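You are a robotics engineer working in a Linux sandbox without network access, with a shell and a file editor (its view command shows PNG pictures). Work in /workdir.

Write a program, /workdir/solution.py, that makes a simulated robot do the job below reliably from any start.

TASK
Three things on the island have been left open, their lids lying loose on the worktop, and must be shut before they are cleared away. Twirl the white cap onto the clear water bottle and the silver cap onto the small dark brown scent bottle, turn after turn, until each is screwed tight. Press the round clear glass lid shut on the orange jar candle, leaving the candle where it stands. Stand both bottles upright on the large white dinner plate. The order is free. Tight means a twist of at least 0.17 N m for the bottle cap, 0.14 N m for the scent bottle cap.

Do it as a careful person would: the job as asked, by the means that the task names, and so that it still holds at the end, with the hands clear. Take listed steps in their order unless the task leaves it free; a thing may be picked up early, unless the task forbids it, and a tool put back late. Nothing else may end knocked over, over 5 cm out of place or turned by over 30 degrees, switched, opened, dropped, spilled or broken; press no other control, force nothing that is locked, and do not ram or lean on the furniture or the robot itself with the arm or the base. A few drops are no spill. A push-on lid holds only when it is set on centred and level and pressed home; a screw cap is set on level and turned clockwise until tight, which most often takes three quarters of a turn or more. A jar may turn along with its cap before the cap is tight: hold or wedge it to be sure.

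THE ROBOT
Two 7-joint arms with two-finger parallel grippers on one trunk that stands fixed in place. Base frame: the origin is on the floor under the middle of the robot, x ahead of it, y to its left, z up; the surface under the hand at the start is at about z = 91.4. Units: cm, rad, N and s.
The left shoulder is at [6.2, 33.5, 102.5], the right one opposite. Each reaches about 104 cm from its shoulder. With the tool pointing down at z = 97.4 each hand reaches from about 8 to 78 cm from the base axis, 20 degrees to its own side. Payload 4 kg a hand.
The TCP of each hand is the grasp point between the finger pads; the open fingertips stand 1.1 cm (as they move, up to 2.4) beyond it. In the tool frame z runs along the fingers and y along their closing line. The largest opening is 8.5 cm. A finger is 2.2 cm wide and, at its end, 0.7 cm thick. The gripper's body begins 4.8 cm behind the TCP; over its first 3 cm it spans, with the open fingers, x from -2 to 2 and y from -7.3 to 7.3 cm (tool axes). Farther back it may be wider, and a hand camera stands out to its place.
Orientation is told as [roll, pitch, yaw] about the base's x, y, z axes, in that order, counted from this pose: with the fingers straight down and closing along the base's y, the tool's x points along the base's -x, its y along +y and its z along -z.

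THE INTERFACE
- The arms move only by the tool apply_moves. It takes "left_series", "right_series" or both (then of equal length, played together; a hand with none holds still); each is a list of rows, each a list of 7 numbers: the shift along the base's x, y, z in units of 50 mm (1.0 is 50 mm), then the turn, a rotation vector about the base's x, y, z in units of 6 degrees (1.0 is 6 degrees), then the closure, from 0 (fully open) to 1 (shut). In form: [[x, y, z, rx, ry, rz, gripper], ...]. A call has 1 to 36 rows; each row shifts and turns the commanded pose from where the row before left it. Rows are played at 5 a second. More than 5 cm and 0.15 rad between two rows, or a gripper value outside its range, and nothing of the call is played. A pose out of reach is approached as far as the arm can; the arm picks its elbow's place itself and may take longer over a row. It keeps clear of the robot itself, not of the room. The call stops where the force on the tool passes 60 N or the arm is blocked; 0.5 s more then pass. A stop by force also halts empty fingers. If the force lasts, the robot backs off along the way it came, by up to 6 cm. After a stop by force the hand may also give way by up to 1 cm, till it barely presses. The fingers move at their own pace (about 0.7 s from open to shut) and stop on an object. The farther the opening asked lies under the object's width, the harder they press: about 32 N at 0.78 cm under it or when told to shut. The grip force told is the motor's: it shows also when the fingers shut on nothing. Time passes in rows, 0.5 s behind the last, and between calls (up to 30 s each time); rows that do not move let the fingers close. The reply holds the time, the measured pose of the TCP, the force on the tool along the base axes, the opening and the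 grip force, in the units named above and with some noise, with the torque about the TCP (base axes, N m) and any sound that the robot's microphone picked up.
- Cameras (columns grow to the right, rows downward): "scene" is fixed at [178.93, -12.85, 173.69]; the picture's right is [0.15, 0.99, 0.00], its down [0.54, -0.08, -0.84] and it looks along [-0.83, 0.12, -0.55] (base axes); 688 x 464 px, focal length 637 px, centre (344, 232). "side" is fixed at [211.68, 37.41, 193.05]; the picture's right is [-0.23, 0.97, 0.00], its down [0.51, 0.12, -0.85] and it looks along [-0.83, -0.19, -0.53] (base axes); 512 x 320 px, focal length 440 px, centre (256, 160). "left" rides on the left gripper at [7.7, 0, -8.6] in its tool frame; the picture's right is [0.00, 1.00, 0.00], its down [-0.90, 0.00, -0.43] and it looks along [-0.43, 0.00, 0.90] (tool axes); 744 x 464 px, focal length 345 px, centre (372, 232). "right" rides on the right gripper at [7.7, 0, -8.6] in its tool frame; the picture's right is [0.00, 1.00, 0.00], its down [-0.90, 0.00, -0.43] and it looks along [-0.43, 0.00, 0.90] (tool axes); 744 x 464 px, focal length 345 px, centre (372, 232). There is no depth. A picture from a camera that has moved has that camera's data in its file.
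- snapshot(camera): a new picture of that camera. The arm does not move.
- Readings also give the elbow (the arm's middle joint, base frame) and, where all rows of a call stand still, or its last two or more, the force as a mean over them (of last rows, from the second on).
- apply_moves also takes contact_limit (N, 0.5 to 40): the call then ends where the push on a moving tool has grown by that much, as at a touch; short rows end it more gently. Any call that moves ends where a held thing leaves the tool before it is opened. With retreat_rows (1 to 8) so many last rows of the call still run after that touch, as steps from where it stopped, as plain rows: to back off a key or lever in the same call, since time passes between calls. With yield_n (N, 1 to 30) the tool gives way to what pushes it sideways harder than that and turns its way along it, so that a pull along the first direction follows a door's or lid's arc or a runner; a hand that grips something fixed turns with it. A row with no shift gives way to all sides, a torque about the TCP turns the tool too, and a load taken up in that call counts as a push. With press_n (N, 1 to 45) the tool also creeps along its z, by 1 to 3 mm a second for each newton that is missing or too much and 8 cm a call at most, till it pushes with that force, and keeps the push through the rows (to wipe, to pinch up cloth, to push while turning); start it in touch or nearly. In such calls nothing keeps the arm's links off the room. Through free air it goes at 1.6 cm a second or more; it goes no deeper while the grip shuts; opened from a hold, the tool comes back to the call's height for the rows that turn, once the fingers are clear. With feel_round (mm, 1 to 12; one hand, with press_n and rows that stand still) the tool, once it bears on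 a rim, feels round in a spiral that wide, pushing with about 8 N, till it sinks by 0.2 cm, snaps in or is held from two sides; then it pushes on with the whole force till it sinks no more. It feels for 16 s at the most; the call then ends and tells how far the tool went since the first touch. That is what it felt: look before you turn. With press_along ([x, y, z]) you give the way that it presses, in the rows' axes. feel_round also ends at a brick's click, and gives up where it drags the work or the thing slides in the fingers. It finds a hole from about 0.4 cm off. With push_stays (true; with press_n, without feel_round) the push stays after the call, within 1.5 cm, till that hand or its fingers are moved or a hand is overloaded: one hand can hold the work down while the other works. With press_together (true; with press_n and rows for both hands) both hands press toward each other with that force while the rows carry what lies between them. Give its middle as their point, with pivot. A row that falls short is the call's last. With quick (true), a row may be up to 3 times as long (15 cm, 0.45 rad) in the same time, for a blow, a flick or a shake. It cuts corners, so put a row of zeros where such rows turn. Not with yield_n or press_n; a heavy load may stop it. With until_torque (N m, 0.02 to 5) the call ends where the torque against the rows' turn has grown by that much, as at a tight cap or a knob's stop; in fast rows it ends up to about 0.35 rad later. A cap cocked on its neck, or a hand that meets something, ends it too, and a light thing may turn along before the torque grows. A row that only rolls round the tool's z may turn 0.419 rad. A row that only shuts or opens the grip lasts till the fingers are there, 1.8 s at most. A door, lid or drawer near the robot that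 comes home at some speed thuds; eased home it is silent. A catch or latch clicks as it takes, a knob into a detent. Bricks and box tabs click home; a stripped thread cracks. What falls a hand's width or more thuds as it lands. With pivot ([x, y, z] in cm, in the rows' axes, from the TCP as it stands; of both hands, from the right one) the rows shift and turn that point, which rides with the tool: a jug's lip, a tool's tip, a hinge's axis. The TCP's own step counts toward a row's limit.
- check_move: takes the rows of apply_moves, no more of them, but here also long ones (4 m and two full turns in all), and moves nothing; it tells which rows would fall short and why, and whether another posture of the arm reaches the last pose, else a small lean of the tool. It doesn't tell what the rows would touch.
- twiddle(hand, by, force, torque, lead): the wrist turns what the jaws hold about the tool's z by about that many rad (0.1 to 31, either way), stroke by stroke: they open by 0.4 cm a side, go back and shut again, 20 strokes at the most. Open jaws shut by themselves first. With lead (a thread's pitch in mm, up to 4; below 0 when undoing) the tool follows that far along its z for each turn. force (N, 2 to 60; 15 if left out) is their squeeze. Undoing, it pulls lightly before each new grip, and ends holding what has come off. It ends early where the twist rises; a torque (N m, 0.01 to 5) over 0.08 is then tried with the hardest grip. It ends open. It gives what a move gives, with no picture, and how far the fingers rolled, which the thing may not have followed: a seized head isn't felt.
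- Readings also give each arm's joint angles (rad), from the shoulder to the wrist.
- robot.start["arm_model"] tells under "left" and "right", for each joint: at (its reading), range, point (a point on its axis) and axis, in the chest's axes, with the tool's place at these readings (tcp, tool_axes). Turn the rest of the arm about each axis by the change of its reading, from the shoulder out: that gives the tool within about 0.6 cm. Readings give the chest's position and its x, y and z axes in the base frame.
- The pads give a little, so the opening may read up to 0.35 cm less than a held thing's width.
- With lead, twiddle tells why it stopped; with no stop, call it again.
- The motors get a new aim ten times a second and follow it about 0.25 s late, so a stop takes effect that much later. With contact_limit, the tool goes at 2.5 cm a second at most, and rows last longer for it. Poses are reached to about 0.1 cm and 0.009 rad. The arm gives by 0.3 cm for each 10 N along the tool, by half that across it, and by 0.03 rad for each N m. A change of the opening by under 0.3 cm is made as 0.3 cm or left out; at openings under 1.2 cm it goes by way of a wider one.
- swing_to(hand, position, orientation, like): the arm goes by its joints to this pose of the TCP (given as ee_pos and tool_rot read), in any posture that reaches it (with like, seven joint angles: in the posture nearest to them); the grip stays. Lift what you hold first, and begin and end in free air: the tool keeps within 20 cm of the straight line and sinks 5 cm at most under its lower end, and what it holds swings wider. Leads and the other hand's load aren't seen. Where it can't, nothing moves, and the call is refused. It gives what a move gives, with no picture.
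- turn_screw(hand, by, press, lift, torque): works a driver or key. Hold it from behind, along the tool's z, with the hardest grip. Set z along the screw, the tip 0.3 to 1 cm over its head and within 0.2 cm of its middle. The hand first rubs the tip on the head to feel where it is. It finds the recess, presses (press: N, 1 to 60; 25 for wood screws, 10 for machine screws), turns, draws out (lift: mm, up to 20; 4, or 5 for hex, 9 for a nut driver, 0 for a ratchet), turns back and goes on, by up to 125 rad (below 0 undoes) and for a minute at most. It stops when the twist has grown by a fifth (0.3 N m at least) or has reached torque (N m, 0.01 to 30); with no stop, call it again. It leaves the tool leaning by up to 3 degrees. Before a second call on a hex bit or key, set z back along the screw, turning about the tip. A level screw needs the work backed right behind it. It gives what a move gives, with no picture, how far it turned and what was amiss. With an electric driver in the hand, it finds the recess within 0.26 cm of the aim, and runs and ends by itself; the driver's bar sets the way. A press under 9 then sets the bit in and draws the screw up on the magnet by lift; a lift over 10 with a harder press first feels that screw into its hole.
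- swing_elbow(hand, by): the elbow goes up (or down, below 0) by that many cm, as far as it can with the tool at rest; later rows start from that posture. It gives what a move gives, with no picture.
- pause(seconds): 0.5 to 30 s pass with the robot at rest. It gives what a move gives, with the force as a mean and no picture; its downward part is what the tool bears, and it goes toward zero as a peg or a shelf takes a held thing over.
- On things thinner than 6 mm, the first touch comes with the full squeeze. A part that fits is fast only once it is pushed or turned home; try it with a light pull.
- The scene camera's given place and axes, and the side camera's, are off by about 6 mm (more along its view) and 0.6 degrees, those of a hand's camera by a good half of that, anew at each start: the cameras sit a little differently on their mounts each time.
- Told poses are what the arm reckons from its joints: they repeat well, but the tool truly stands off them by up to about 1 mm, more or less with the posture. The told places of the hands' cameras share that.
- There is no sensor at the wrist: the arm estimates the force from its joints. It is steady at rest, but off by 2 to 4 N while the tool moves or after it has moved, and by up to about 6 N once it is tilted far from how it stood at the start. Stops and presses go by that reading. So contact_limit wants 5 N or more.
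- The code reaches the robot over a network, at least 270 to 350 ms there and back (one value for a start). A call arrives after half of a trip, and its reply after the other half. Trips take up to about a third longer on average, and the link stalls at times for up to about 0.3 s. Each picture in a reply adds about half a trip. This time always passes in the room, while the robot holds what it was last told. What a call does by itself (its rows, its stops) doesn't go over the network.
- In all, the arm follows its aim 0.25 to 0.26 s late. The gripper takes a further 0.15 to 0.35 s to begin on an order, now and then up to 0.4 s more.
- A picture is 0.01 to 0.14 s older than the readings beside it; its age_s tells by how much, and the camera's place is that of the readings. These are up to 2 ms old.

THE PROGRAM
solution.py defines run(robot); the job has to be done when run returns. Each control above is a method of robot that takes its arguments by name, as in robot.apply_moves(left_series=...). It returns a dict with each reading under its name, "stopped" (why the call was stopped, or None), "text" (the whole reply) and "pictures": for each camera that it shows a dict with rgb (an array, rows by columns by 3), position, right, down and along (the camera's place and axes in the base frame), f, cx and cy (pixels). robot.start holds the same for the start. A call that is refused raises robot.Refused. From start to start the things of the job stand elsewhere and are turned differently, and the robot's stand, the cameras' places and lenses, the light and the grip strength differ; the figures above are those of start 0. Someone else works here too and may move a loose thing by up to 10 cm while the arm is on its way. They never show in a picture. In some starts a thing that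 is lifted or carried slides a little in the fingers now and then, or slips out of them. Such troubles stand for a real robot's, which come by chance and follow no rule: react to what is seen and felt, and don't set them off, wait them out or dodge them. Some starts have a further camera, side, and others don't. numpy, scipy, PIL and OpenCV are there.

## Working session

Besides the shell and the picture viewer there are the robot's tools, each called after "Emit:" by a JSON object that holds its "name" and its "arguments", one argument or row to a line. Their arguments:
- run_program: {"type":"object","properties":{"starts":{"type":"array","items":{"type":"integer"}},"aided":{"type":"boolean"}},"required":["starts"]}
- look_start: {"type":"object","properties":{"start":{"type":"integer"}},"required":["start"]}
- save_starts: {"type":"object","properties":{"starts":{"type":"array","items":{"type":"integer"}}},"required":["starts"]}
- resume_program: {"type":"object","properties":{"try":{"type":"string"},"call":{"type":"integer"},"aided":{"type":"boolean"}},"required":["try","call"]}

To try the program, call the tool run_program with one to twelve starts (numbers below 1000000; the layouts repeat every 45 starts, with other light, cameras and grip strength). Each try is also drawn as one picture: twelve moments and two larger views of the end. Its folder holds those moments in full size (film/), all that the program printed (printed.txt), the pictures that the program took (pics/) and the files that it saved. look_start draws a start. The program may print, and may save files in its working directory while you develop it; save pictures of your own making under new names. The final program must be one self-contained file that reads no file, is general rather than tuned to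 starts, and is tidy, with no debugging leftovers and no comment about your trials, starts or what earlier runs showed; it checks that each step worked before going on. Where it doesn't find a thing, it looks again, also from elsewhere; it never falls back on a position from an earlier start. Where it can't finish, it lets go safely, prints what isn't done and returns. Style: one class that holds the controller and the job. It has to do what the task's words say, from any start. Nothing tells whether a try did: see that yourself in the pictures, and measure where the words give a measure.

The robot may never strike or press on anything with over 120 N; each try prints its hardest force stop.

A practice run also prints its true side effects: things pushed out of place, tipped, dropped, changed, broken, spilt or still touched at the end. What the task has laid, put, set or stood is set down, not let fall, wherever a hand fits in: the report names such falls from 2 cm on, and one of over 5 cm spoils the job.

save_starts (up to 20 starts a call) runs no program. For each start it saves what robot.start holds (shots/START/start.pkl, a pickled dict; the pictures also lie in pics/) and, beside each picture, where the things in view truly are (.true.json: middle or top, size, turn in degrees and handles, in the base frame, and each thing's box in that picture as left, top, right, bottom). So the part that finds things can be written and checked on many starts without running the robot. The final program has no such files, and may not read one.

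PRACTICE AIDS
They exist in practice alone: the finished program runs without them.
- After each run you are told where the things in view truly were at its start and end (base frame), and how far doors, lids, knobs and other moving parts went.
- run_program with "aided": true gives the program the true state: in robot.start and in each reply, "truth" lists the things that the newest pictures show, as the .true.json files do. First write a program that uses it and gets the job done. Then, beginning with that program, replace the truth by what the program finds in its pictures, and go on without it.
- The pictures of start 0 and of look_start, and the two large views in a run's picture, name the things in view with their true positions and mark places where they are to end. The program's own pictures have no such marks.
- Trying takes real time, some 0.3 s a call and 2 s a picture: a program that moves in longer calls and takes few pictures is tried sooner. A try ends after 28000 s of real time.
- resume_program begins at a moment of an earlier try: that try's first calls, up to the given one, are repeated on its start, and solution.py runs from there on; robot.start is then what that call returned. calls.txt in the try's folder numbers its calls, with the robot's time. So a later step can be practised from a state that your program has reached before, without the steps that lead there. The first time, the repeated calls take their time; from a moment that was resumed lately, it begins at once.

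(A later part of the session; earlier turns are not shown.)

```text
truly, at the end (base frame, cm): room scent bottle middle [95.7, 12.7, 98.2], turned 82.0 degrees; jar candle middle [79.0, -26.3, 97.1], turned 96.0 degrees; dinner plate middle [99.6, 12.8, 92.6], turned 9.0 degrees; water bottle middle [103.2, 11.0, 101.2], turned -90.0 degrees; candle lid middle [79.0, -26.3, 102.7], turned -78.0 degrees
truly, parts that move: spray button slides from 0 (shut) to 3 (open) mm: -0 at the start, -0 to -0 on the way, -0 at the end; spray head slides from 0 (shut) to 70 (open) mm: -0 at the start, -0 to -0 on the way, -0 at the end
.0, 0.5, 0.0, 1.4, -0.0]  (3s)
  #150 t=417 _run_code/press_lid r  p=[79.01, -26.17, 108.51] w=0.00 gf=17 F=[0.0, 0.5, 1.3] q=[0.1, 0.8, -0.0, 0.7, 0.0, 1.2, -0.0]  (3s)
  #151 t=419 touch_down/lower r {'contact_limit': 6.0} p=[78.99, -26.17, 106.53] w=0.00 gf=17 F=[0.3, 0.3, 1.9] q=[0.1, 0.8, -0.0, 0.8, 0.0, 1.2, -0.0] stopped in row 9 (right hand): touch (4s)
  #152 t=421 _run_code/press_lid r {'press_n': 14, 'press_along': [0, 0, -1]} p=[79.0, -26.15, 106.41] w=0.00 gf=17 F=[-1.7, 0.1, 12.1] q=[0.1, 0.7, -0.0, 0.8, 0.0, 1.2, -0.0] heard: snap (5s)
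  #153 t=423 _run_code/press_lid r  p=[78.89, -26.23, 111.18] w=0.00 gf=17 F=[1.6, -0.4, 0.6] q=[0.1, 0.8, -0.0, 0.6, 0.0, 1.4, -0.0]  (3s)
  #154 t=424 _run_code/press_lid r  p=[78.9, -26.24, 112.41] w=0.00 gf=18 F=[1.8, -0.9, 0.9] q=[0.1, 0.8, -0.0, 0.5, 0.0, 1.4, -0.0]  (2s)
  #155 t=426 _run_code/clear_hands r  p=[77.66, -26.38, 115.05] w=0.00 gf=17 F=[1.7, 0.7, 0.9] q=[0.1, 0.8, -0.0, 0.5, 0.0, 1.5, 0.0]  (2s)
  #156 t=427 clear_hands/rise r  p=[77.66, -26.38, 124.59] w=0.00 gf=17 F=[0.3, 0.8, 0.5] q=[0.1, 0.5, -0.0, 0.9, 0.0, 1.0, -0.0]  (2s)
  #157 t=431 fly/swing r  p=[29.06, -60.58, 128.39] w=0.00 gf=18 F=[0.3, -0.5, 0.8] q=[-0.8, -0.0, 0.1, 1.1, -0.0, 1.8, 0.0]  (5s)
  #158 t=435 fly/swing l  p=[41.96, 17.93, 134.0] w=8.47 gf=0 F=[0.0, 1.4, 0.3] q=[0.3, -0.0, -0.1, 1.0, 0.1, 1.7, -0.2]  (7s)
  #160 t=438 survey/fly l  p=[68.0, 12.06, 130.97] w=8.47 gf=0 F=[0.0, 2.2, -0.4] q=[0.3, 0.4, -0.1, 0.9, 0.2, 1.2, -0.1]  (4s)
  #162 t=443 fly/swing l  p=[29.08, 60.6, 128.48] w=8.47 gf=0 F=[0.4, -0.4, -0.4] q=[-0.7, -0.0, 0.2, 1.1, 0.0, 1.8, 0.0]  (7s)
  #163 t=447 fly/swing r  p=[42.0, -17.98, 134.02] w=0.00 gf=18 F=[2.1, 0.9, 0.7] q=[0.2, -0.0, -0.2, 1.0, 0.1, 1.7, -0.2]  (8s)
  #164 t=450 survey/set_jaws r  p=[41.99, -18.01, 134.04] w=8.53 gf=0 F=[2.1, 0.8, 0.6] q=[0.2, -0.0, -0.2, 1.0, 0.1, 1.7, -0.2]  (3s)
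  #166 t=452 survey/fly r  p=[68.0, -12.0, 131.01] w=8.53 gf=0 F=[-0.5, -0.8, 1.5] q=[0.3, 0.4, -0.2, 0.9, 0.2, 1.2, -0.2]  (3s)
   mounts {'left': [-0.04, -0.18, -0.52, 0.16, 0.11, -0.42], 'right': [0.1, -0.08, 0.46, 0.5, -0.25, -0.29], 'scene': [-0.33, 0.06, 0.85, 0.03, 0.45, 0.24]}
   found dinner plate [99.6, 12.8, 91.4] s=0.99 err=[0.05, 0.0, 0.0]
   found jar candle [79.0, -26.2, 91.4] s=0.84 err=[-0.05, 0.05, 0.0]
   found scent bottle [95.7, 12.8, 92.0] s=1.10 err=[0.0, 0.05, 0.0] yaw err 1
   found water bottle [103.2, 11.0, 92.0] s=1.22 err=[0.05, 0.05, 0.0]
   missing [] 11s
The job is done.

start 15: the program ran to its end; ended at 400 s after 151 calls; force stops 0; side effects: none; picture: runs/015_start15/film.png
truly, at the start (base frame, cm): room scent bottle middle [79.2, -2.2, 97.6], turned 60.0 degrees; jar candle middle [71.9, -14.4, 97.1], turned -18.0 degrees; dinner plate middle [76.7, 22.9, 92.6], turned -53.0 degrees; water bottle middle [49.8, -26.1, 100.5], turned 93.0 degrees; scent bottle cap middle [47.0, 4.5, 92.2], turned -90.0 degrees; bottle cap middle [47.0, -35.5, 92.0], turned -90.0 degrees
truly, at the end (base frame, cm): room scent bottle middle [72.8, 22.8, 98.2], turned 154.0 degrees; jar candle middle [71.9, -14.4, 97.1], turned -18.0 degrees; dinner plate middle [76.7, 22.9, 92.6], turned -53.0 degrees; water bottle middle [80.4, 21.2, 101.2], turned 136.0 degrees; candle lid middle [71.9, -14.4, 102.8], turned -77.0 degrees; bottle cap middle [80.4, 21.2, 110.0], turned 116.0 degrees; scent bottle cap middle [72.8, 22.8, 103.9], turned -46.0 degrees
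truly, parts that move: spray head slides from 0 (shut) to 70 (open) mm: -0 at the start, -0 to -0 on the way, -0 at the end; spray button slides from 0 (shut) to 3 (open) mm: -0 at the start, -0 to -0 on the way, -0 at the end
(2s)
  #134 t=364 touch_down/lower r {'contact_limit': 6.0} p=[72.14, -14.45, 106.55] w=0.00 gf=19 F=[-0.3, -0.5, 0.9] q=[0.3, 0.6, -0.0, 1.0, 0.0, 1.1, -0.0] heard: snap; stopped in row 9 (right hand): touch (5s)
  #135 t=366 _run_code/press_lid r {'press_n': 14, 'press_along': [0, 0, -1]} p=[72.12, -14.45, 106.54] w=0.00 gf=19 F=[-2.2, -1.8, 13.2] q=[0.3, 0.6, -0.0, 1.0, 0.0, 1.0, -0.0]  (4s)
  #136 t=368 _run_code/press_lid r  p=[72.29, -14.38, 111.03] w=0.00 gf=24 F=[-0.4, 0.6, 0.0] q=[0.3, 0.6, -0.0, 0.8, 0.0, 1.2, -0.0]  (3s)
  #137 t=369 _run_code/press_lid r  p=[72.35, -14.37, 112.46] w=0.00 gf=23 F=[-0.3, -1.4, -1.2] q=[0.3, 0.6, -0.0, 0.8, 0.0, 1.3, -0.0]  (2s)
  #138 t=370 _run_code/clear_hands r  p=[71.23, -14.72, 115.21] w=0.00 gf=23 F=[-0.8, 0.3, -1.0] q=[0.3, 0.6, -0.0, 0.8, 0.0, 1.3, -0.0]  (2s)
  #139 t=372 clear_hands/rise r  p=[71.17, -14.67, 124.26] w=0.00 gf=24 F=[0.5, -0.8, -1.7] q=[0.3, 0.5, -0.0, 0.7, 0.0, 1.3, -0.0]  (2s)
  #140 t=376 fly/swing r  p=[29.11, -60.59, 128.4] w=0.00 gf=24 F=[-0.1, -0.6, 0.4] q=[-0.8, -0.0, 0.1, 1.1, 0.0, 1.8, -0.0]  (7s)
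  #141 t=381 fly/swing l  p=[41.97, 17.96, 134.09] w=7.47 gf=0 F=[-1.3, -1.0, 0.2] q=[0.4, -0.0, -0.1, 1.0, 0.1, 1.7, -0.2]  (10s)
  #142 t=382 survey/set_jaws l  p=[41.97, 17.97, 133.99] w=8.51 gf=0 F=[-1.0, -1.1, -0.2] q=[0.4, -0.0, -0.1, 1.0, 0.1, 1.7, -0.2]  (2s)
  #144 t=385 survey/fly l  p=[68.02, 12.06, 131.04] w=8.51 gf=0 F=[-2.7, -2.0, 0.3] q=[0.4, 0.3, 0.0, 0.9, 0.1, 1.1, -0.1]  (4s)
  #146 t=390 fly/swing l  p=[29.08, 60.57, 128.45] w=8.51 gf=0 F=[-0.3, -1.5, -1.1] q=[-0.7, -0.0, 0.2, 1.1, -0.0, 1.8, 0.0]  (6s)
  #147 t=394 fly/swing r  p=[41.96, -18.02, 133.99] w=0.00 gf=24 F=[0.3, -0.2, -0.4] q=[0.3, -0.0, -0.2, 1.0, 0.1, 1.7, -0.2]  (6s)
  #148 t=396 survey/set_jaws r  p=[41.96, -17.97, 134.0] w=8.51 gf=0 F=[0.4, -0.6, -0.4] q=[0.3, -0.0, -0.2, 1.0, 0.1, 1.7, -0.2]  (3s)
  #150 t=399 survey/fly r  p=[68.01, -12.04, 131.01] w=8.51 gf=0 F=[0.2, -0.2, -1.9] q=[0.3, 0.4, -0.2, 0.9, 0.2, 1.2, -0.2]  (3s)
   mounts {'left': [0.23, 0.02, -0.2, -0.04, -0.04, -0.32], 'right': [0.14, -0.23, 0.7, -0.56, -0.01, -0.03], 'scene': [-0.38, -0.04, -0.6, 0.23, 0.44, -0.01]}
   found dinner plate [76.8, 22.8, 91.4] s=0.97 err=[0.05, -0.1, 0.0]
   found jar candle [72.0, -14.6, 91.4] s=1.09 err=[0.15, -0.15, 0.0]
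   found scent bottle [72.9, 22.8, 92.0] s=1.30 err=[0.1, 0.0, 0.0] yaw err -1
   found water bottle [80.7, 21.3, 92.0] s=1.19 err=[0.3, 0.1, 0.0]
   missing [] 8s
The job is done.

start 16: the program ran to its end; ended at 367 s after 134 calls; force stops 0; side effects: none; picture: runs/015_start16/film.png
truly, at the start (base frame, cm): room scent bottle middle [37.8, 3.8, 97.6], turned 169.0 degrees; jar candle middle [66.3, -7.1, 97.1], turned -117.0 degrees; dinner plate middle [55.6, 27.0, 92.6], turned 10.0 degrees; water bottle middle [49.4, -34.0, 100.5], turned -77.0 degrees; bottle cap middle [27.4, -25.0, 92.0], turned -90.0 degrees; scent bottle cap middle [27.4, 15.0, 92.2], turned -90.0 degrees
truly, at the end (base frame, cm): room scent bottle middle [51.6, 26.8, 98.2], turned -134.0 degrees; jar candle middle [66.3, -7.1, 97.1], turned -117.0 degrees; dinner plate middle [55.6, 27.0, 92.6], turned 10.0 degrees; water bottle middle [59.6, 25.3, 101.2], turned -32.0 degrees; candle lid middle [66.3, -7.1, 102.7], turned -89.0 degrees; bottle cap middle [59.6, 25.3, 110.0], turned 23.0 degrees
truly, parts that move: spray button slides from 0 (shut) to 3 (open) mm: -0 at the start, -0 to -0 on the way, -0 at the end; spray head slides from 0 (shut) to 70 (open) mm: -0 at the start, -0 to -0 on the way, -0 at the end; left base unit door turns from 0 (shut) to 108 (open) degrees: 0 at the start, 0 to 0 on the way, 0 at the end
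.5, -0.0, 1.0, 0.0, 1.2, -0.0]  (3s)
  #117 t=329 _run_code/press_lid r  p=[66.04, -7.08, 108.32] w=0.00 gf=19 F=[1.4, 0.2, 2.5] q=[0.4, 0.5, -0.0, 1.1, 0.0, 1.0, -0.0]  (3s)
  #118 t=331 touch_down/lower r {'contact_limit': 6.0} p=[66.05, -7.1, 106.58] w=0.00 gf=19 F=[1.6, -1.0, 2.2] q=[0.4, 0.5, -0.0, 1.2, 0.0, 1.0, -0.0] stopped in row 9 (right hand): touch (5s)
  #119 t=334 _run_code/press_lid r {'press_n': 14, 'press_along': [0, 0, -1]} p=[66.04, -7.13, 106.43] w=0.00 gf=24 F=[-1.1, -2.0, 12.3] q=[0.4, 0.5, -0.0, 1.2, 0.0, 1.0, -0.0] heard: snap (4s)
  #120 t=335 _run_code/press_lid r  p=[66.11, -7.27, 111.37] w=0.00 gf=19 F=[1.1, 1.2, 0.8] q=[0.4, 0.5, -0.0, 1.0, 0.0, 1.2, 0.0]  (2s)
  #121 t=337 _run_code/press_lid r  p=[66.21, -7.33, 112.32] w=0.00 gf=18 F=[1.3, 1.1, 0.0] q=[0.4, 0.5, -0.0, 1.0, 0.0, 1.2, -0.0]  (2s)
  #122 t=339 _run_code/clear_hands r  p=[64.99, -7.89, 115.15] w=0.00 gf=18 F=[3.1, 0.2, -1.5] q=[0.4, 0.5, -0.0, 1.0, 0.0, 1.3, -0.0]  (2s)
  #123 t=341 clear_hands/rise r  p=[65.0, -7.86, 124.37] w=0.00 gf=19 F=[2.0, -0.5, 1.0] q=[0.4, 0.4, -0.0, 0.9, 0.0, 1.2, -0.0]  (3s)
  #124 t=345 fly/swing r  p=[29.04, -60.56, 128.39] w=0.00 gf=19 F=[2.3, 0.1, 0.8] q=[-0.8, -0.0, 0.1, 1.1, 0.0, 1.8, 0.0]  (6s)
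  #125 t=349 fly/swing l  p=[41.97, 17.96, 134.04] w=8.53 gf=0 F=[0.3, 0.4, -0.2] q=[0.3, -0.0, -0.2, 1.0, 0.1, 1.7, -0.2]  (8s)
  #127 t=352 survey/fly l  p=[68.05, 11.99, 130.97] w=8.53 gf=0 F=[0.0, -1.2, -0.5] q=[0.3, 0.4, -0.1, 0.8, 0.2, 1.2, -0.2]  (4s)
  #129 t=356 fly/swing l  p=[29.12, 60.51, 128.39] w=8.53 gf=0 F=[0.8, 0.6, 1.2] q=[-0.7, -0.0, 0.2, 1.1, -0.0, 1.8, 0.0]  (5s)
  #130 t=361 fly/swing r  p=[42.0, -17.98, 133.96] w=0.00 gf=19 F=[2.6, -1.9, 0.0] q=[0.3, -0.0, -0.2, 1.0, 0.1, 1.7, -0.2]  (5s)
  #131 t=363 survey/set_jaws r  p=[41.99, -18.0, 133.98] w=8.53 gf=0 F=[2.8, -1.8, -0.1] q=[0.3, -0.0, -0.2, 1.0, 0.1, 1.7, -0.2]  (3s)
  #133 t=366 survey/fly r  p=[68.04, -12.02, 131.02] w=8.53 gf=0 F=[0.9, 1.2, 0.3] q=[0.3, 0.3, -0.2, 0.9, 0.2, 1.1, -0.2]  (3s)
   mounts {'left': [0.41, -0.22, -0.51, 0.04, 0.16, 0.51], 'right': [0.39, -0.21, 0.22, 0.34, 0.19, -0.17], 'scene': [-0.24, 0.4, -1.54, 0.35, 0.71, -0.18]}
   found dinner plate [55.6, 27.0, 91.4] s=0.91 err=[0.0, 0.05, 0.0]
   found jar candle [66.5, -7.1, 91.4] s=1.03 err=[0.2, 0.0, 0.0]
   found scent bottle [51.5, 26.9, 92.0] s=1.27 err=[-0.1, 0.1, 0.0] yaw err 4
   found water bottle [59.6, 25.4, 92.0] s=1.22 err=[0.05, 0.05, 0.0]
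   missing [] 11s
The job is done.

start 17: the program ran to its end; ended at 484 s after 183 calls; force stops 0; side effects: none; picture: runs/015_start17/film.png
truly, at the start (base frame, cm): room scent bottle middle [33.8, -4.1, 97.6], turned -55.0 degrees; jar candle middle [60.3, -6.8, 97.1], turned 161.0 degrees; dinner plate middle [74.9, 21.7, 92.6], turned -151.0 degrees; water bottle middle [41.4, -16.4, 100.5], turned 70.0 degrees; scent bottle cap middle [28.5, 10.0, 92.2], turned -90.0 degrees; bottle cap middle [28.5, -30.0, 92.0], turned -90.0 degrees
truly, at the end (base frame, cm): room scent bottle middle [70.7, 21.9, 98.2], turned -158.0 degrees; jar candle middle [60.3, -6.8, 97.1], turned 161.0 degrees; dinner plate middle [74.9, 21.7, 92.6], turned -151.0 degrees; water bottle middle [78.5, 19.7, 101.2], turned 171.0 degrees; candle lid middle [60.3, -6.8, 102.8], turned -125.0 degrees; bottle cap middle [78.5, 19.7, 110.0], turned 118.0 degrees; scent bottle cap middle [70.7, 21.9, 103.9], turned -78.0 degrees
truly, parts that move: spray button slides from 0 (shut) to 3 (open) mm: -0 at the start, -0 to -0 on the way, -0 at the end; spray head slides from 0 (shut) to 70 (open) mm: -0 at the start, -0 to -0 on the way, -0 at the end
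 0.7, -0.0, 1.6, 0.0]  (4s)
  #166 t=448 _run_code/press_lid r  p=[61.05, -6.49, 108.35] w=0.00 gf=27 F=[0.0, 1.1, 0.8] q=[0.5, 0.6, 0.0, 0.9, -0.0, 1.5, 0.0]  (3s)
  #167 t=450 touch_down/lower r {'contact_limit': 6.0} p=[60.98, -6.52, 106.4] w=0.00 gf=26 F=[0.0, 0.8, 1.6] q=[0.5, 0.6, 0.0, 1.0, -0.0, 1.4, 0.0] heard: snap; stopped in row 9 (right hand): touch (4s)
  #168 t=452 _run_code/press_lid r {'press_n': 14, 'press_along': [0, 0, -1]} p=[61.07, -6.49, 106.41] w=0.00 gf=24 F=[-2.5, -1.9, 14.2] q=[0.5, 0.6, 0.0, 1.0, -0.0, 1.4, 0.0]  (4s)
  #169 t=454 _run_code/press_lid r  p=[61.13, -6.62, 111.2] w=0.00 gf=26 F=[0.5, 0.7, 0.2] q=[0.4, 0.6, 0.0, 0.8, -0.0, 1.6, 0.0]  (3s)
  #170 t=456 _run_code/press_lid r  p=[61.22, -6.53, 112.39] w=0.00 gf=27 F=[-0.4, 1.4, 1.3] q=[0.4, 0.6, 0.0, 0.7, -0.0, 1.6, 0.0]  (2s)
  #171 t=457 _run_code/clear_hands r  p=[60.8, -6.75, 115.31] w=0.00 gf=26 F=[1.2, -0.6, 0.4] q=[0.4, 0.7, 0.0, 0.6, -0.0, 1.7, 0.0]  (2s)
  #172 t=458 clear_hands/rise r  p=[60.81, -6.73, 124.23] w=0.00 gf=26 F=[0.9, 3.2, -1.5] q=[0.4, 0.4, 0.0, 0.9, -0.0, 1.4, -0.0]  (2s)
  #173 t=463 fly/swing r  p=[29.12, -60.66, 128.36] w=0.00 gf=27 F=[1.0, 1.8, -0.4] q=[-0.7, -0.0, 0.1, 1.1, -0.0, 1.8, 0.0]  (7s)
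  #174 t=466 fly/swing l  p=[42.03, 17.97, 134.02] w=8.51 gf=0 F=[-0.1, -0.5, -0.5] q=[0.4, -0.0, -0.1, 1.0, 0.1, 1.7, -0.2]  (7s)
  #176 t=469 survey/fly l  p=[68.02, 12.04, 131.06] w=8.51 gf=0 F=[-1.5, -0.7, -1.6] q=[0.4, 0.3, 0.0, 0.9, 0.1, 1.2, -0.1]  (4s)
  #178 t=474 fly/swing l  p=[29.17, 60.62, 128.42] w=8.51 gf=0 F=[0.4, -0.8, 0.6] q=[-0.7, -0.0, 0.1, 1.1, 0.0, 1.8, 0.0]  (6s)
  #179 t=478 fly/swing r  p=[42.02, -17.98, 134.03] w=0.00 gf=27 F=[-0.2, 0.3, 0.0] q=[0.3, -0.0, -0.2, 1.0, 0.1, 1.7, -0.2]  (6s)
  #180 t=480 survey/set_jaws r  p=[42.02, -18.01, 134.03] w=8.51 gf=0 F=[-0.3, 0.5, -0.1] q=[0.3, -0.0, -0.2, 1.0, 0.1, 1.7, -0.2]  (3s)
  #182 t=484 survey/fly r  p=[67.91, -11.96, 131.08] w=8.51 gf=0 F=[1.9, 1.0, -0.9] q=[0.3, 0.3, -0.1, 0.9, 0.2, 1.1, -0.2]  (3s)
   mounts {'left': [0.25, -0.14, 0.06, 0.25, -0.22, -0.1], 'right': [0.04, 0.29, 0.02, 0.7, 0.12, -0.07], 'scene': [-0.02, -0.24, 0.67, -0.16, -0.08, -0.48]}
   found dinner plate [74.9, 21.6, 91.4] s=0.93 err=[-0.0, -0.15, 0.0]
   found jar candle [60.4, -7.0, 91.4] s=0.98 err=[0.1, -0.15, 0.0]
   found scent bottle [70.8, 21.8, 92.0] s=1.36 err=[0.1, -0.05, 0.0] yaw err 1
   found water bottle [78.6, 19.7, 92.0] s=1.07 err=[0.05, -0.05, 0.0]
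   missing [] 8s
The job is done.

start 19: the program ran to its end; ended at 463 s after 183 calls; force stops 0; side effects: none; picture: runs/015_start19/film.png
truly, at the start (base frame, cm): room scent bottle middle [48.7, -13.9, 97.6], turned -52.0 degrees; jar candle middle [89.6, -22.9, 97.1], turned -82.0 degrees; dinner plate middle [97.9, 22.6, 92.6], turned 127.0 degrees; water bottle middle [69.8, -8.5, 100.5], turned -100.0 degrees; scent bottle cap middle [58.5, 10.0, 92.2], turned -90.0 degrees; bottle cap middle [58.5, -30.0, 92.0], turned -90.0 degrees
truly, at the end (base frame, cm): room scent bottle middle [93.9, 22.3, 98.2], turned -7.0 degrees; jar candle middle [89.6, -22.9, 97.1], turned -82.0 degrees; dinner plate middle [97.9, 22.6, 92.6], turned 127.0 degrees; water bottle middle [101.5, 21.2, 101.2], turned -83.0 degrees; candle lid middle [89.6, -22.9, 102.7], turned -86.0 degrees
truly, parts that move: spray button slides from 0 (shut) to 3 (open) mm: -0 at the start, -0 to -0 on the way, -0 at the end; spray head slides from 0 (shut) to 70 (open) mm: -0 at the start, -0 to -0 on the way, -0 at the end
.0, 0.0, 0.5, -0.0]  (3s)
  #166 t=430 touch_down/lower r {'contact_limit': 6.0} p=[88.5, -23.14, 106.34] w=0.00 gf=12 F=[-0.2, 1.3, 0.1] q=[0.1, 0.7, -0.0, 1.1, 0.0, 0.5, -0.0] stopped in row 9 (right hand): touch (4s)
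  #167 t=432 _run_code/press_lid r {'press_n': 14, 'press_along': [0, 0, -1]} p=[88.49, -23.17, 106.21] w=0.00 gf=11 F=[-3.3, 1.0, 11.1] q=[0.1, 0.7, -0.0, 1.1, 0.0, 0.4, -0.0] heard: snap (5s)
  #168 t=433 _run_code/press_lid r  p=[88.76, -23.02, 110.36] w=0.00 gf=11 F=[-0.5, 1.2, -0.7] q=[0.1, 0.8, -0.0, 0.9, 0.0, 0.6, -0.0]  (4s)
  #169 t=434 _run_code/press_lid r  p=[88.93, -23.09, 112.23] w=0.00 gf=12 F=[0.4, 1.7, -0.5] q=[0.1, 0.7, -0.0, 0.9, 0.0, 0.7, 0.0]  (2s)
  #170 t=436 _run_code/clear_hands r  p=[86.58, -23.34, 114.14] w=0.00 gf=12 F=[1.4, 1.0, -0.2] q=[0.1, 0.7, -0.0, 0.9, 0.0, 0.7, 0.0]  (2s)
  #171 t=437 clear_hands/rise r  p=[82.64, -23.86, 124.28] w=0.00 gf=11 F=[0.9, 1.4, -1.5] q=[0.1, 0.6, -0.0, 0.8, 0.0, 0.9, 0.0]  (2s)
  #172 t=441 fly/swing r  p=[29.09, -60.61, 128.42] w=0.00 gf=12 F=[0.6, 1.7, -1.2] q=[-0.8, -0.0, 0.1, 1.1, -0.0, 1.8, 0.0]  (6s)
  #173 t=445 fly/swing l  p=[41.98, 17.92, 133.99] w=7.47 gf=0 F=[0.0, 2.9, -0.2] q=[0.3, -0.0, -0.2, 1.0, 0.1, 1.7, -0.2]  (6s)
  #174 t=446 survey/set_jaws l  p=[42.0, 17.98, 133.99] w=8.51 gf=0 F=[0.5, 2.9, -0.1] q=[0.3, -0.0, -0.2, 1.0, 0.1, 1.7, -0.2]  (3s)
  #176 t=449 survey/fly l  p=[67.95, 12.04, 131.05] w=8.51 gf=0 F=[-0.7, 0.3, -1.1] q=[0.3, 0.4, -0.2, 0.9, 0.2, 1.2, -0.2]  (4s)
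  #178 t=453 fly/swing l  p=[29.12, 60.62, 128.36] w=8.51 gf=0 F=[1.1, -0.7, 0.0] q=[-0.7, -0.0, 0.1, 1.1, 0.0, 1.8, 0.0]  (7s)
  #179 t=457 fly/swing r  p=[41.96, -17.96, 133.98] w=0.00 gf=11 F=[0.9, 0.0, -0.2] q=[0.3, -0.0, -0.2, 1.1, 0.1, 1.7, -0.2]  (7s)
  #180 t=459 survey/set_jaws r  p=[41.97, -18.0, 133.99] w=8.51 gf=0 F=[0.9, -0.1, -0.2] q=[0.3, -0.0, -0.2, 1.1, 0.1, 1.7, -0.2]  (3s)
  #182 t=462 survey/fly r  p=[67.92, -12.02, 131.1] w=8.51 gf=0 F=[1.4, 1.9, -0.1] q=[0.3, 0.4, -0.2, 0.9, 0.2, 1.2, -0.2]  (3s)
   mounts {'left': [0.18, 0.02, 0.43, 0.19, 0.12, -0.58], 'right': [-0.11, 0.16, 1.22, -0.07, -0.11, 0.09], 'scene': [0.01, -0.12, -0.06, -0.08, -0.46, 0.01]}
   found dinner plate [98.1, 22.5, 91.4] s=0.95 err=[0.2, -0.1, 0.0]
   found jar candle [90.0, -23.2, 91.4] s=0.79 err=[0.4, -0.3, 0.0]
   found scent bottle [94.0, 22.2, 92.0] s=1.12 err=[0.15, -0.05, 0.0] yaw err 2
   found water bottle [101.7, 21.2, 92.0] s=1.23 err=[0.2, 0.0, 0.0]
   missing [] 10s
The job is done.

start 21: the program ran to its end; ended at 506 s after 198 calls; force stops 0; side effects: none; picture: runs/015_start21/film.png
truly, at the start (base frame, cm): room scent bottle middle [80.2, -4.1, 97.6], turned -53.0 degrees; jar candle middle [89.4, -21.9, 97.1], turned 118.0 degrees; dinner plate middle [92.9, 25.3, 92.6], turned 124.0 degrees; water bottle middle [61.9, 6.4, 100.5], turned -85.0 degrees; scent bottle cap middle [53.6, 15.0, 92.2], turned -90.0 degrees; bottle cap middle [53.6, -25.0, 92.0], turned -90.0 degrees
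truly, at the end (base frame, cm): room scent bottle middle [89.3, 24.9, 98.2], turned -3.0 degrees; jar candle middle [89.4, -21.9, 97.1], turned 118.0 degrees; dinner plate middle [92.9, 25.3, 92.6], turned 124.0 degrees; water bottle middle [96.7, 24.0, 101.2], turned -74.0 degrees; candle lid middle [89.4, -21.9, 102.7], turned -90.0 degrees
truly, parts that move: spray head slides from 0 (shut) to 70 (open) mm: -0 at the start, -0 to -0 on the way, -0 at the end; spray button slides from 0 (shut) to 3 (open) mm: -0 at the start, -0 to -0 on the way, -0 at the end
t hand): touch (5s)
  #182 t=472 _run_code/press_lid r {'press_n': 14, 'press_along': [0, 0, -1]} p=[88.4, -22.23, 106.1] w=0.00 gf=25 F=[-1.8, 2.0, 11.6] q=[0.1, 0.7, -0.0, 1.1, 0.0, 0.4, -0.0] heard: snap; stops so far: 1 (6s)
  #183 t=474 _run_code/press_lid r  p=[88.39, -22.13, 110.5] w=0.00 gf=26 F=[1.1, 1.9, -1.5] q=[0.1, 0.7, -0.0, 0.9, 0.0, 0.6, -0.0] stops so far: 1 (5s)
  #184 t=476 _run_code/press_lid r  p=[88.48, -22.2, 112.14] w=0.00 gf=25 F=[-1.1, 3.2, -2.0] q=[0.1, 0.7, -0.0, 0.9, 0.0, 0.7, -0.0] stops so far: 1 (2s)
  #185 t=477 _run_code/clear_hands r  p=[86.23, -22.51, 113.98] w=0.00 gf=26 F=[1.9, 2.2, -1.9] q=[0.1, 0.7, -0.0, 1.0, 0.0, 0.7, -0.0] stops so far: 1 (3s)
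  #186 t=479 clear_hands/rise r  p=[82.34, -23.05, 124.35] w=0.00 gf=26 F=[-0.6, 0.2, -1.2] q=[0.1, 0.6, -0.0, 0.8, 0.0, 0.9, -0.0] stops so far: 1 (4s)
  #187 t=483 fly/swing r  p=[29.14, -60.59, 128.32] w=0.00 gf=26 F=[0.9, -0.2, -0.7] q=[-0.8, -0.0, 0.1, 1.1, -0.0, 1.8, 0.0] stops so far: 1 (8s)
  #188 t=487 fly/swing l  p=[42.0, 17.98, 134.01] w=7.45 gf=0 F=[1.1, -1.1, 1.4] q=[0.3, -0.0, -0.2, 1.0, 0.1, 1.7, -0.2] stops so far: 1 (6s)
  #189 t=488 survey/set_jaws l  p=[42.0, 18.01, 134.02] w=8.51 gf=0 F=[1.2, -1.3, 1.5] q=[0.3, -0.0, -0.2, 1.0, 0.1, 1.7, -0.2] stops so far: 1 (3s)
  #191 t=491 survey/fly l  p=[67.98, 11.99, 131.02] w=8.51 gf=0 F=[-1.0, -1.5, 2.9] q=[0.3, 0.4, -0.2, 0.9, 0.2, 1.2, -0.2] stops so far: 1 (4s)
  #193 t=496 fly/swing l  p=[29.12, 60.55, 128.36] w=8.51 gf=0 F=[0.9, -0.6, 0.4] q=[-0.7, -0.0, 0.2, 1.1, 0.0, 1.8, -0.0] stops so far: 1 (7s)
  #194 t=500 fly/swing r  p=[42.04, -18.05, 133.93] w=0.00 gf=26 F=[1.2, 0.2, -2.9] q=[0.2, -0.0, -0.2, 1.0, 0.1, 1.7, -0.2] stops so far: 1 (9s)
  #195 t=502 survey/set_jaws r  p=[42.04, -18.02, 133.99] w=8.47 gf=0 F=[-0.4, 0.7, -3.1] q=[0.2, -0.0, -0.2, 1.0, 0.1, 1.7, -0.2] stops so far: 1 (3s)
  #197 t=505 survey/fly r  p=[67.99, -12.02, 131.06] w=8.47 gf=0 F=[2.5, 1.8, 1.6] q=[0.3, 0.4, -0.2, 0.9, 0.2, 1.2, -0.2] stops so far: 1 (4s)
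   mounts {'left': [-0.07, -0.07, 0.62, -0.01, 0.03, 0.18], 'right': [0.38, -0.39, 0.51, -0.33, 0.22, -0.19], 'scene': [-0.43, -0.1, 0.45, -0.06, -0.24, -0.8]}
   found dinner plate [92.9, 25.4, 91.4] s=0.97 err=[-0.0, 0.05, 0.0]
   found jar candle [89.5, -21.8, 91.4] s=0.89 err=[0.1, 0.05, 0.0]
   found scent bottle [89.4, 24.9, 92.0] s=1.13 err=[0.05, 0.05, 0.0] yaw err 3
   found water bottle [96.9, 24.1, 92.0] s=1.39 err=[0.15, 0.1, 0.0]
   missing [] 10s
The job is done.

start 23: the program ran to its end; ended at 555 s after 211 calls; force stops 0; side effects: none; picture: runs/015_start23/film.png
truly, at the start (base frame, cm): room scent bottle middle [53.2, 3.1, 97.6], turned -160.0 degrees; jar candle middle [98.2, -20.1, 97.1], turned 131.0 degrees; dinner plate middle [91.9, 14.6, 92.6], turned 74.0 degrees; water bottle middle [48.6, -25.6, 100.5], turned -177.0 degrees; scent bottle cap middle [56.1, 10.0, 92.2], turned -90.0 degrees; bottle cap middle [56.1, -30.0, 92.0], turned -90.0 degrees
truly, at the end (base frame, cm): room scent bottle middle [88.1, 13.0, 98.2], turned 30.0 degrees; jar candle middle [98.2, -20.1, 97.1], turned 131.0 degrees; dinner plate middle [91.9, 14.6, 92.6], turned 74.0 degrees; water bottle middle [96.0, 14.7, 101.2], turned -138.0 degrees; scent bottle cap middle [88.1, 13.0, 103.9], turned -51.0 degrees; candle lid middle [98.2, -20.1, 102.8], turned -86.0 degrees; bottle cap middle [96.0, 14.7, 110.0], turned 126.0 degrees
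truly, parts that move: spray button slides from 0 (shut) to 3 (open) mm: -0 at the start, -0 to -0 on the way, -0 at the end; spray head slides from 0 (shut) to 70 (open) mm: -0 at the start, -0 to -0 on the way, -0 at the end
, 0.0, 0.4, -0.0]  (2s)
  #194 t=520 touch_down/lower r {'contact_limit': 6.0} p=[96.71, -20.32, 106.06] w=0.00 gf=24 F=[0.1, -2.0, 2.1] q=[0.1, 0.9, -0.0, 0.8, 0.0, 0.3, -0.0] heard: snap; stopped in row 10 (right hand): touch (5s)
  #195 t=522 _run_code/press_lid r {'press_n': 14, 'press_along': [0, 0, -1]} p=[96.69, -20.32, 106.04] w=0.00 gf=20 F=[-6.2, -0.1, 12.0] q=[0.1, 0.9, -0.0, 0.9, 0.0, 0.3, -0.0]  (5s)
  #196 t=524 _run_code/press_lid r  p=[96.67, -20.38, 110.36] w=0.00 gf=24 F=[0.2, 0.1, 1.2] q=[0.1, 0.9, -0.0, 0.7, 0.0, 0.5, -0.0]  (4s)
  #197 t=525 _run_code/press_lid r  p=[96.64, -20.27, 111.86] w=0.00 gf=24 F=[-1.3, 0.2, 0.8] q=[0.1, 0.9, -0.0, 0.7, 0.0, 0.5, -0.0]  (2s)
  #198 t=526 _run_code/clear_hands r  p=[94.1, -20.71, 113.32] w=0.00 gf=24 F=[0.6, 0.5, 0.4] q=[0.1, 0.8, -0.0, 0.8, 0.0, 0.5, -0.0]  (2s)
  #199 t=528 clear_hands/rise r  p=[90.16, -21.2, 124.48] w=0.00 gf=25 F=[-0.1, -0.2, 1.0] q=[0.1, 0.7, -0.0, 0.7, 0.0, 0.7, -0.0]  (3s)
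  #200 t=532 fly/swing r  p=[29.11, -60.53, 128.42] w=0.00 gf=25 F=[0.6, 1.0, -0.2] q=[-0.7, -0.0, 0.2, 1.1, 0.0, 1.8, 0.0]  (8s)
  #201 t=536 fly/swing l  p=[41.98, 17.97, 133.99] w=4.08 gf=0 F=[1.0, 0.6, 0.9] q=[0.3, -0.0, -0.1, 1.0, 0.1, 1.7, -0.2]  (7s)
  #202 t=538 survey/set_jaws l  p=[42.01, 18.04, 133.96] w=8.52 gf=0 F=[0.8, 0.2, 1.1] q=[0.3, -0.0, -0.1, 1.0, 0.1, 1.7, -0.2]  (3s)
  #204 t=541 survey/fly l  p=[68.03, 11.88, 130.91] w=8.52 gf=0 F=[0.3, -1.1, 2.1] q=[0.3, 0.4, -0.1, 0.9, 0.2, 1.2, -0.2]  (4s)
  #206 t=545 fly/swing l  p=[29.15, 60.62, 128.35] w=8.52 gf=0 F=[0.7, -2.0, 1.1] q=[-0.7, -0.0, 0.2, 1.1, -0.0, 1.8, 0.0]  (7s)
  #207 t=549 fly/swing r  p=[42.03, -17.94, 134.03] w=0.00 gf=24 F=[1.0, 0.5, -2.1] q=[0.3, -0.0, -0.2, 1.0, 0.1, 1.7, -0.2]  (7s)
  #208 t=551 survey/set_jaws r  p=[42.05, -17.99, 134.0] w=8.48 gf=0 F=[1.0, 0.3, -2.0] q=[0.3, -0.0, -0.2, 1.0, 0.1, 1.7, -0.2]  (3s)
  #210 t=554 survey/fly r  p=[67.97, -12.04, 131.05] w=8.48 gf=0 F=[-1.7, -2.1, 0.6] q=[0.3, 0.4, -0.1, 0.9, 0.2, 1.2, -0.2]  (4s)
   mounts {'left': [0.29, 0.28, -0.01, -0.17, 0.21, -0.07], 'right': [0.31, 0.42, 0.09, 0.05, 0.02, 0.46], 'scene': [-0.25, 0.09, -0.0, 0.13, 0.57, -0.14]}
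   found dinner plate [91.8, 14.8, 91.4] s=0.94 err=[-0.05, 0.15, 0.0]
   found jar candle [98.4, -20.0, 91.4] s=0.73 err=[0.25, 0.05, 0.0]
   found scent bottle [88.2, 13.2, 92.0] s=1.06 err=[0.05, 0.25, 0.0] yaw err -1
   found water bottle [96.0, 14.8, 92.0] s=1.11 err=[0.0, 0.1, 0.0]
   missing [] 11s
The job is done.

start 24: the program ran to its end; ended at 403 s after 155 calls; force stops 0; side effects: none; picture: runs/015_start24/film.png
truly, at the start (base frame, cm): room scent bottle middle [67.7, 10.2, 97.6], turned 137.0 degrees; jar candle middle [62.0, -6.0, 97.1], turned -14.0 degrees; dinner plate middle [91.0, 22.3, 92.6], turned 73.0 degrees; water bottle middle [42.5, 4.4, 100.5], turned 93.0 degrees; scent bottle cap middle [42.0, 17.1, 92.2], turned -90.0 degrees; bottle cap middle [42.0, -22.9, 92.0], turned -90.0 degrees
truly, at the end (base frame, cm): room scent bottle middle [87.0, 22.2, 98.2], turned 107.0 degrees; jar candle middle [62.0, -6.0, 97.1], turned -14.0 degrees; dinner plate middle [91.0, 22.3, 92.6], turned 74.0 degrees; water bottle middle [95.1, 20.8, 101.2], turned -164.0 degrees; candle lid middle [62.0, -6.0, 102.8], turned -98.0 degrees
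truly, parts that move: spray head slides from 0 (shut) to 70 (open) mm: -0 at the start, -0 to -0 on the way, -0 at the end; spray button slides from 0 (shut) to 3 (open) mm: -0 at the start, -0 to -0 on the way, -0 at the end
.8, -0.0, 1.5, 0.0]  (2s)
  #138 t=370 touch_down/lower r {'contact_limit': 6.0} p=[62.93, -5.62, 106.43] w=0.00 gf=18 F=[-1.2, -0.5, 2.4] q=[0.4, 0.7, 0.0, 0.8, -0.0, 1.4, 0.0] heard: snap; stopped in row 9 (right hand): touch (4s)
  #139 t=372 _run_code/press_lid r {'press_n': 14, 'press_along': [0, 0, -1]} p=[62.92, -5.62, 106.43] w=0.00 gf=12 F=[-2.1, -1.1, 14.3] q=[0.4, 0.7, 0.0, 0.9, -0.0, 1.4, 0.0]  (4s)
  #140 t=374 _run_code/press_lid r  p=[62.84, -5.6, 111.31] w=0.00 gf=18 F=[-0.7, -0.1, 0.2] q=[0.4, 0.7, 0.0, 0.6, -0.0, 1.7, 0.0]  (3s)
  #141 t=375 _run_code/press_lid r  p=[62.81, -5.57, 112.34] w=0.00 gf=18 F=[-0.7, -0.2, 1.1] q=[0.4, 0.7, 0.0, 0.6, -0.0, 1.7, 0.0]  (2s)
  #142 t=376 _run_code/clear_hands r  p=[62.34, -5.76, 115.24] w=0.00 gf=18 F=[-0.8, -0.4, -0.2] q=[0.4, 0.7, 0.0, 0.5, -0.0, 1.8, 0.0]  (2s)
  #143 t=378 clear_hands/rise r  p=[62.37, -5.82, 124.37] w=0.00 gf=18 F=[1.0, 0.3, 1.0] q=[0.4, 0.4, -0.0, 0.8, 0.0, 1.4, -0.0]  (2s)
  #144 t=382 fly/swing r  p=[29.06, -60.56, 128.45] w=0.00 gf=18 F=[-0.6, -0.6, 0.2] q=[-0.7, -0.0, 0.2, 1.1, 0.0, 1.8, 0.0]  (7s)
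  #145 t=386 fly/swing l  p=[42.03, 17.95, 134.0] w=4.07 gf=0 F=[-0.9, 2.1, -1.3] q=[0.3, -0.0, -0.2, 1.0, 0.1, 1.7, -0.2]  (7s)
  #146 t=387 survey/set_jaws l  p=[42.04, 17.98, 134.0] w=8.53 gf=0 F=[-0.8, 2.2, -1.4] q=[0.3, -0.0, -0.2, 1.0, 0.1, 1.7, -0.2]  (2s)
  #148 t=390 survey/fly l  p=[67.99, 12.06, 131.02] w=8.53 gf=0 F=[-0.9, 2.3, -1.4] q=[0.3, 0.4, -0.1, 0.9, 0.2, 1.2, -0.2]  (3s)
  #150 t=394 fly/swing l  p=[29.14, 60.64, 128.38] w=8.53 gf=0 F=[-0.2, 1.6, -1.7] q=[-0.7, -0.0, 0.2, 1.1, 0.0, 1.8, 0.0]  (6s)
  #151 t=398 fly/swing r  p=[42.0, -17.95, 134.04] w=0.00 gf=18 F=[-0.3, -0.3, 1.4] q=[0.3, -0.0, -0.2, 1.0, 0.1, 1.7, -0.2]  (7s)
  #152 t=400 survey/set_jaws r  p=[42.01, -17.99, 134.05] w=8.53 gf=0 F=[-0.3, 0.0, 1.2] q=[0.3, -0.0, -0.2, 1.0, 0.1, 1.7, -0.2]  (3s)
  #154 t=402 survey/fly r  p=[67.95, -12.04, 130.99] w=8.53 gf=0 F=[0.9, 0.1, 1.5] q=[0.3, 0.4, -0.1, 0.9, 0.2, 1.2, -0.2]  (3s)
   mounts {'left': [-0.14, -0.45, 0.1, -0.29, -0.05, 0.15], 'right': [0.23, -0.18, -0.8, -0.3, 0.08, 0.12], 'scene': [0.14, -0.15, 0.24, -0.32, -0.21, -0.03]}
   found dinner plate [91.0, 22.2, 91.4] s=0.90 err=[0.05, -0.15, 0.0]
   found jar candle [62.1, -6.1, 91.4] s=1.05 err=[0.1, -0.1, 0.0]
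   found scent bottle [87.2, 22.2, 92.0] s=1.24 err=[0.15, -0.05, 0.0] yaw err -1
   found water bottle [95.4, 20.9, 92.0] s=1.14 err=[0.3, 0.1, 0.0]
   missing [] 8s
The job is done.

start 25: the program ran to its end; ended at 414 s after 154 calls; force stops 0; side effects: none; picture: runs/015_start25/film.png
truly, at the start (base frame, cm): room scent bottle middle [33.6, 1.6, 97.6], turned 135.0 degrees; jar candle middle [39.1, -16.6, 97.1], turned 103.0 degrees; dinner plate middle [68.9, 10.4, 92.6], turned -4.0 degrees; water bottle middle [52.2, -28.2, 100.5], turned 175.0 degrees; scent bottle cap middle [32.6, 10.0, 92.2], turned -90.0 degrees; bottle cap middle [32.6, -30.0, 92.0], turned -90.0 degrees
truly, at the end (base frame, cm): room scent bottle middle [64.9, 11.0, 98.2], turned -108.0 degrees; jar candle middle [39.1, -16.6, 97.1], turned 103.0 degrees; dinner plate middle [68.9, 10.4, 92.6], turned -4.0 degrees; water bottle middle [72.2, 8.2, 101.2], turned -145.0 degrees; bottle cap middle [72.2, 8.2, 110.0], turned 37.0 degrees; scent bottle cap middle [64.9, 11.0, 103.9], turned -18.0 degrees; candle lid middle [39.1, -16.6, 102.7], turned -21.0 degrees
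truly, parts that move: spray button slides from 0 (shut) to 3 (open) mm: -0 at the start, -0 to -0 on the way, -0 at the end; spray head slides from 0 (shut) to 70 (open) mm: -0 at the start, -0 to -0 on the way, -0 at the end; left base unit door turns from 0 (shut) to 108 (open) degrees: 0 at the start, 0 to 0 on the way, 0 at the end
wn/lower r {'contact_limit': 6.0} p=[39.85, -16.41, 106.43] w=0.00 gf=30 F=[-0.8, -0.7, 3.8] q=[0.3, 0.1, -0.1, 1.8, 0.0, 1.2, 0.0] stopped in row 8 (right hand): touch (4s)
  #138 t=381 _run_code/press_lid r {'press_n': 14, 'press_along': [0, 0, -1]} p=[39.86, -16.41, 106.39] w=0.00 gf=28 F=[-2.3, -1.7, 13.9] q=[0.3, 0.0, -0.1, 1.8, 0.0, 1.2, 0.0]  (5s)
  #139 t=383 _run_code/press_lid r {'press_n': 20, 'press_along': [0, 0, -1]} p=[39.85, -16.44, 106.3] w=0.00 gf=28 F=[-4.2, -1.1, 21.0] q=[0.3, 0.0, -0.1, 1.8, 0.0, 1.1, 0.0] heard: snap (5s)
  #140 t=385 _run_code/press_lid r  p=[39.74, -16.3, 111.4] w=0.00 gf=30 F=[0.2, 0.4, 0.9] q=[0.3, 0.0, -0.1, 1.6, 0.0, 1.3, -0.0]  (3s)
  #141 t=386 _run_code/press_lid r  p=[39.8, -16.39, 112.35] w=0.00 gf=30 F=[0.3, -0.5, 0.6] q=[0.3, 0.0, -0.1, 1.6, 0.0, 1.3, -0.0]  (2s)
  #142 t=387 _run_code/clear_hands r  p=[39.36, -16.45, 115.35] w=0.00 gf=30 F=[0.1, -1.9, 0.9] q=[0.3, 0.0, -0.1, 1.5, 0.0, 1.4, -0.0]  (2s)
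  #143 t=389 clear_hands/rise r  p=[39.38, -16.54, 124.34] w=0.00 gf=30 F=[-0.7, 1.6, 0.7] q=[0.3, 0.1, -0.1, 1.2, 0.0, 1.7, -0.0]  (2s)
  #144 t=393 fly/swing r  p=[29.14, -60.58, 128.41] w=0.00 gf=30 F=[-1.2, 0.4, 2.2] q=[-0.3, -0.0, 0.5, 1.1, 0.0, 1.8, -0.0]  (7s)
  #145 t=397 fly/swing l  p=[41.98, 18.01, 134.0] w=8.48 gf=0 F=[-1.5, -1.8, -1.4] q=[0.3, -0.0, -0.2, 1.0, 0.1, 1.7, -0.2]  (8s)
  #147 t=400 survey/fly l  p=[68.07, 12.01, 130.92] w=8.48 gf=0 F=[-2.7, -1.9, -1.5] q=[0.3, 0.4, -0.1, 0.9, 0.2, 1.2, -0.2]  (4s)
  #149 t=405 fly/swing l  p=[29.19, 60.57, 128.38] w=8.48 gf=0 F=[0.2, -0.6, 0.0] q=[-0.7, -0.0, 0.2, 1.1, -0.0, 1.8, 0.0]  (9s)
  #150 t=408 survey/fly r  p=[42.06, -17.82, 133.98] w=0.00 gf=31 F=[0.3, -1.2, 3.3] q=[0.2, -0.0, -0.3, 1.0, 0.1, 1.7, -0.2]  (5s)
  #151 t=410 survey/set_jaws r  p=[42.0, -17.94, 134.02] w=8.51 gf=0 F=[-1.1, -0.2, 3.1] q=[0.2, -0.0, -0.3, 1.0, 0.1, 1.7, -0.2]  (3s)
  #153 t=413 survey/fly r  p=[68.06, -12.06, 131.0] w=8.51 gf=0 F=[-1.2, 1.2, 2.3] q=[0.2, 0.4, -0.3, 0.9, 0.2, 1.2, -0.2]  (4s)
   mounts {'left': [0.19, -0.14, 0.1, 0.04, -0.01, 0.37], 'right': [0.23, 0.21, 0.42, 0.34, -0.11, -0.21], 'scene': [-0.08, -0.9, 0.19, -0.07, 0.16, -0.1]}
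   found dinner plate [68.9, 10.4, 91.4] s=0.98 err=[0.0, -0.05, 0.0]
   found jar candle [39.1, -16.6, 91.4] s=0.86 err=[0.0, 0.05, 0.0]
   found scent bottle [65.0, 11.0, 92.0] s=1.28 err=[0.1, 0.0, 0.0] yaw err 2
   found water bottle [72.1, 8.1, 92.0] s=1.12 err=[-0.05, -0.05, 0.0]
   missing [] 7s
The job is done.
```

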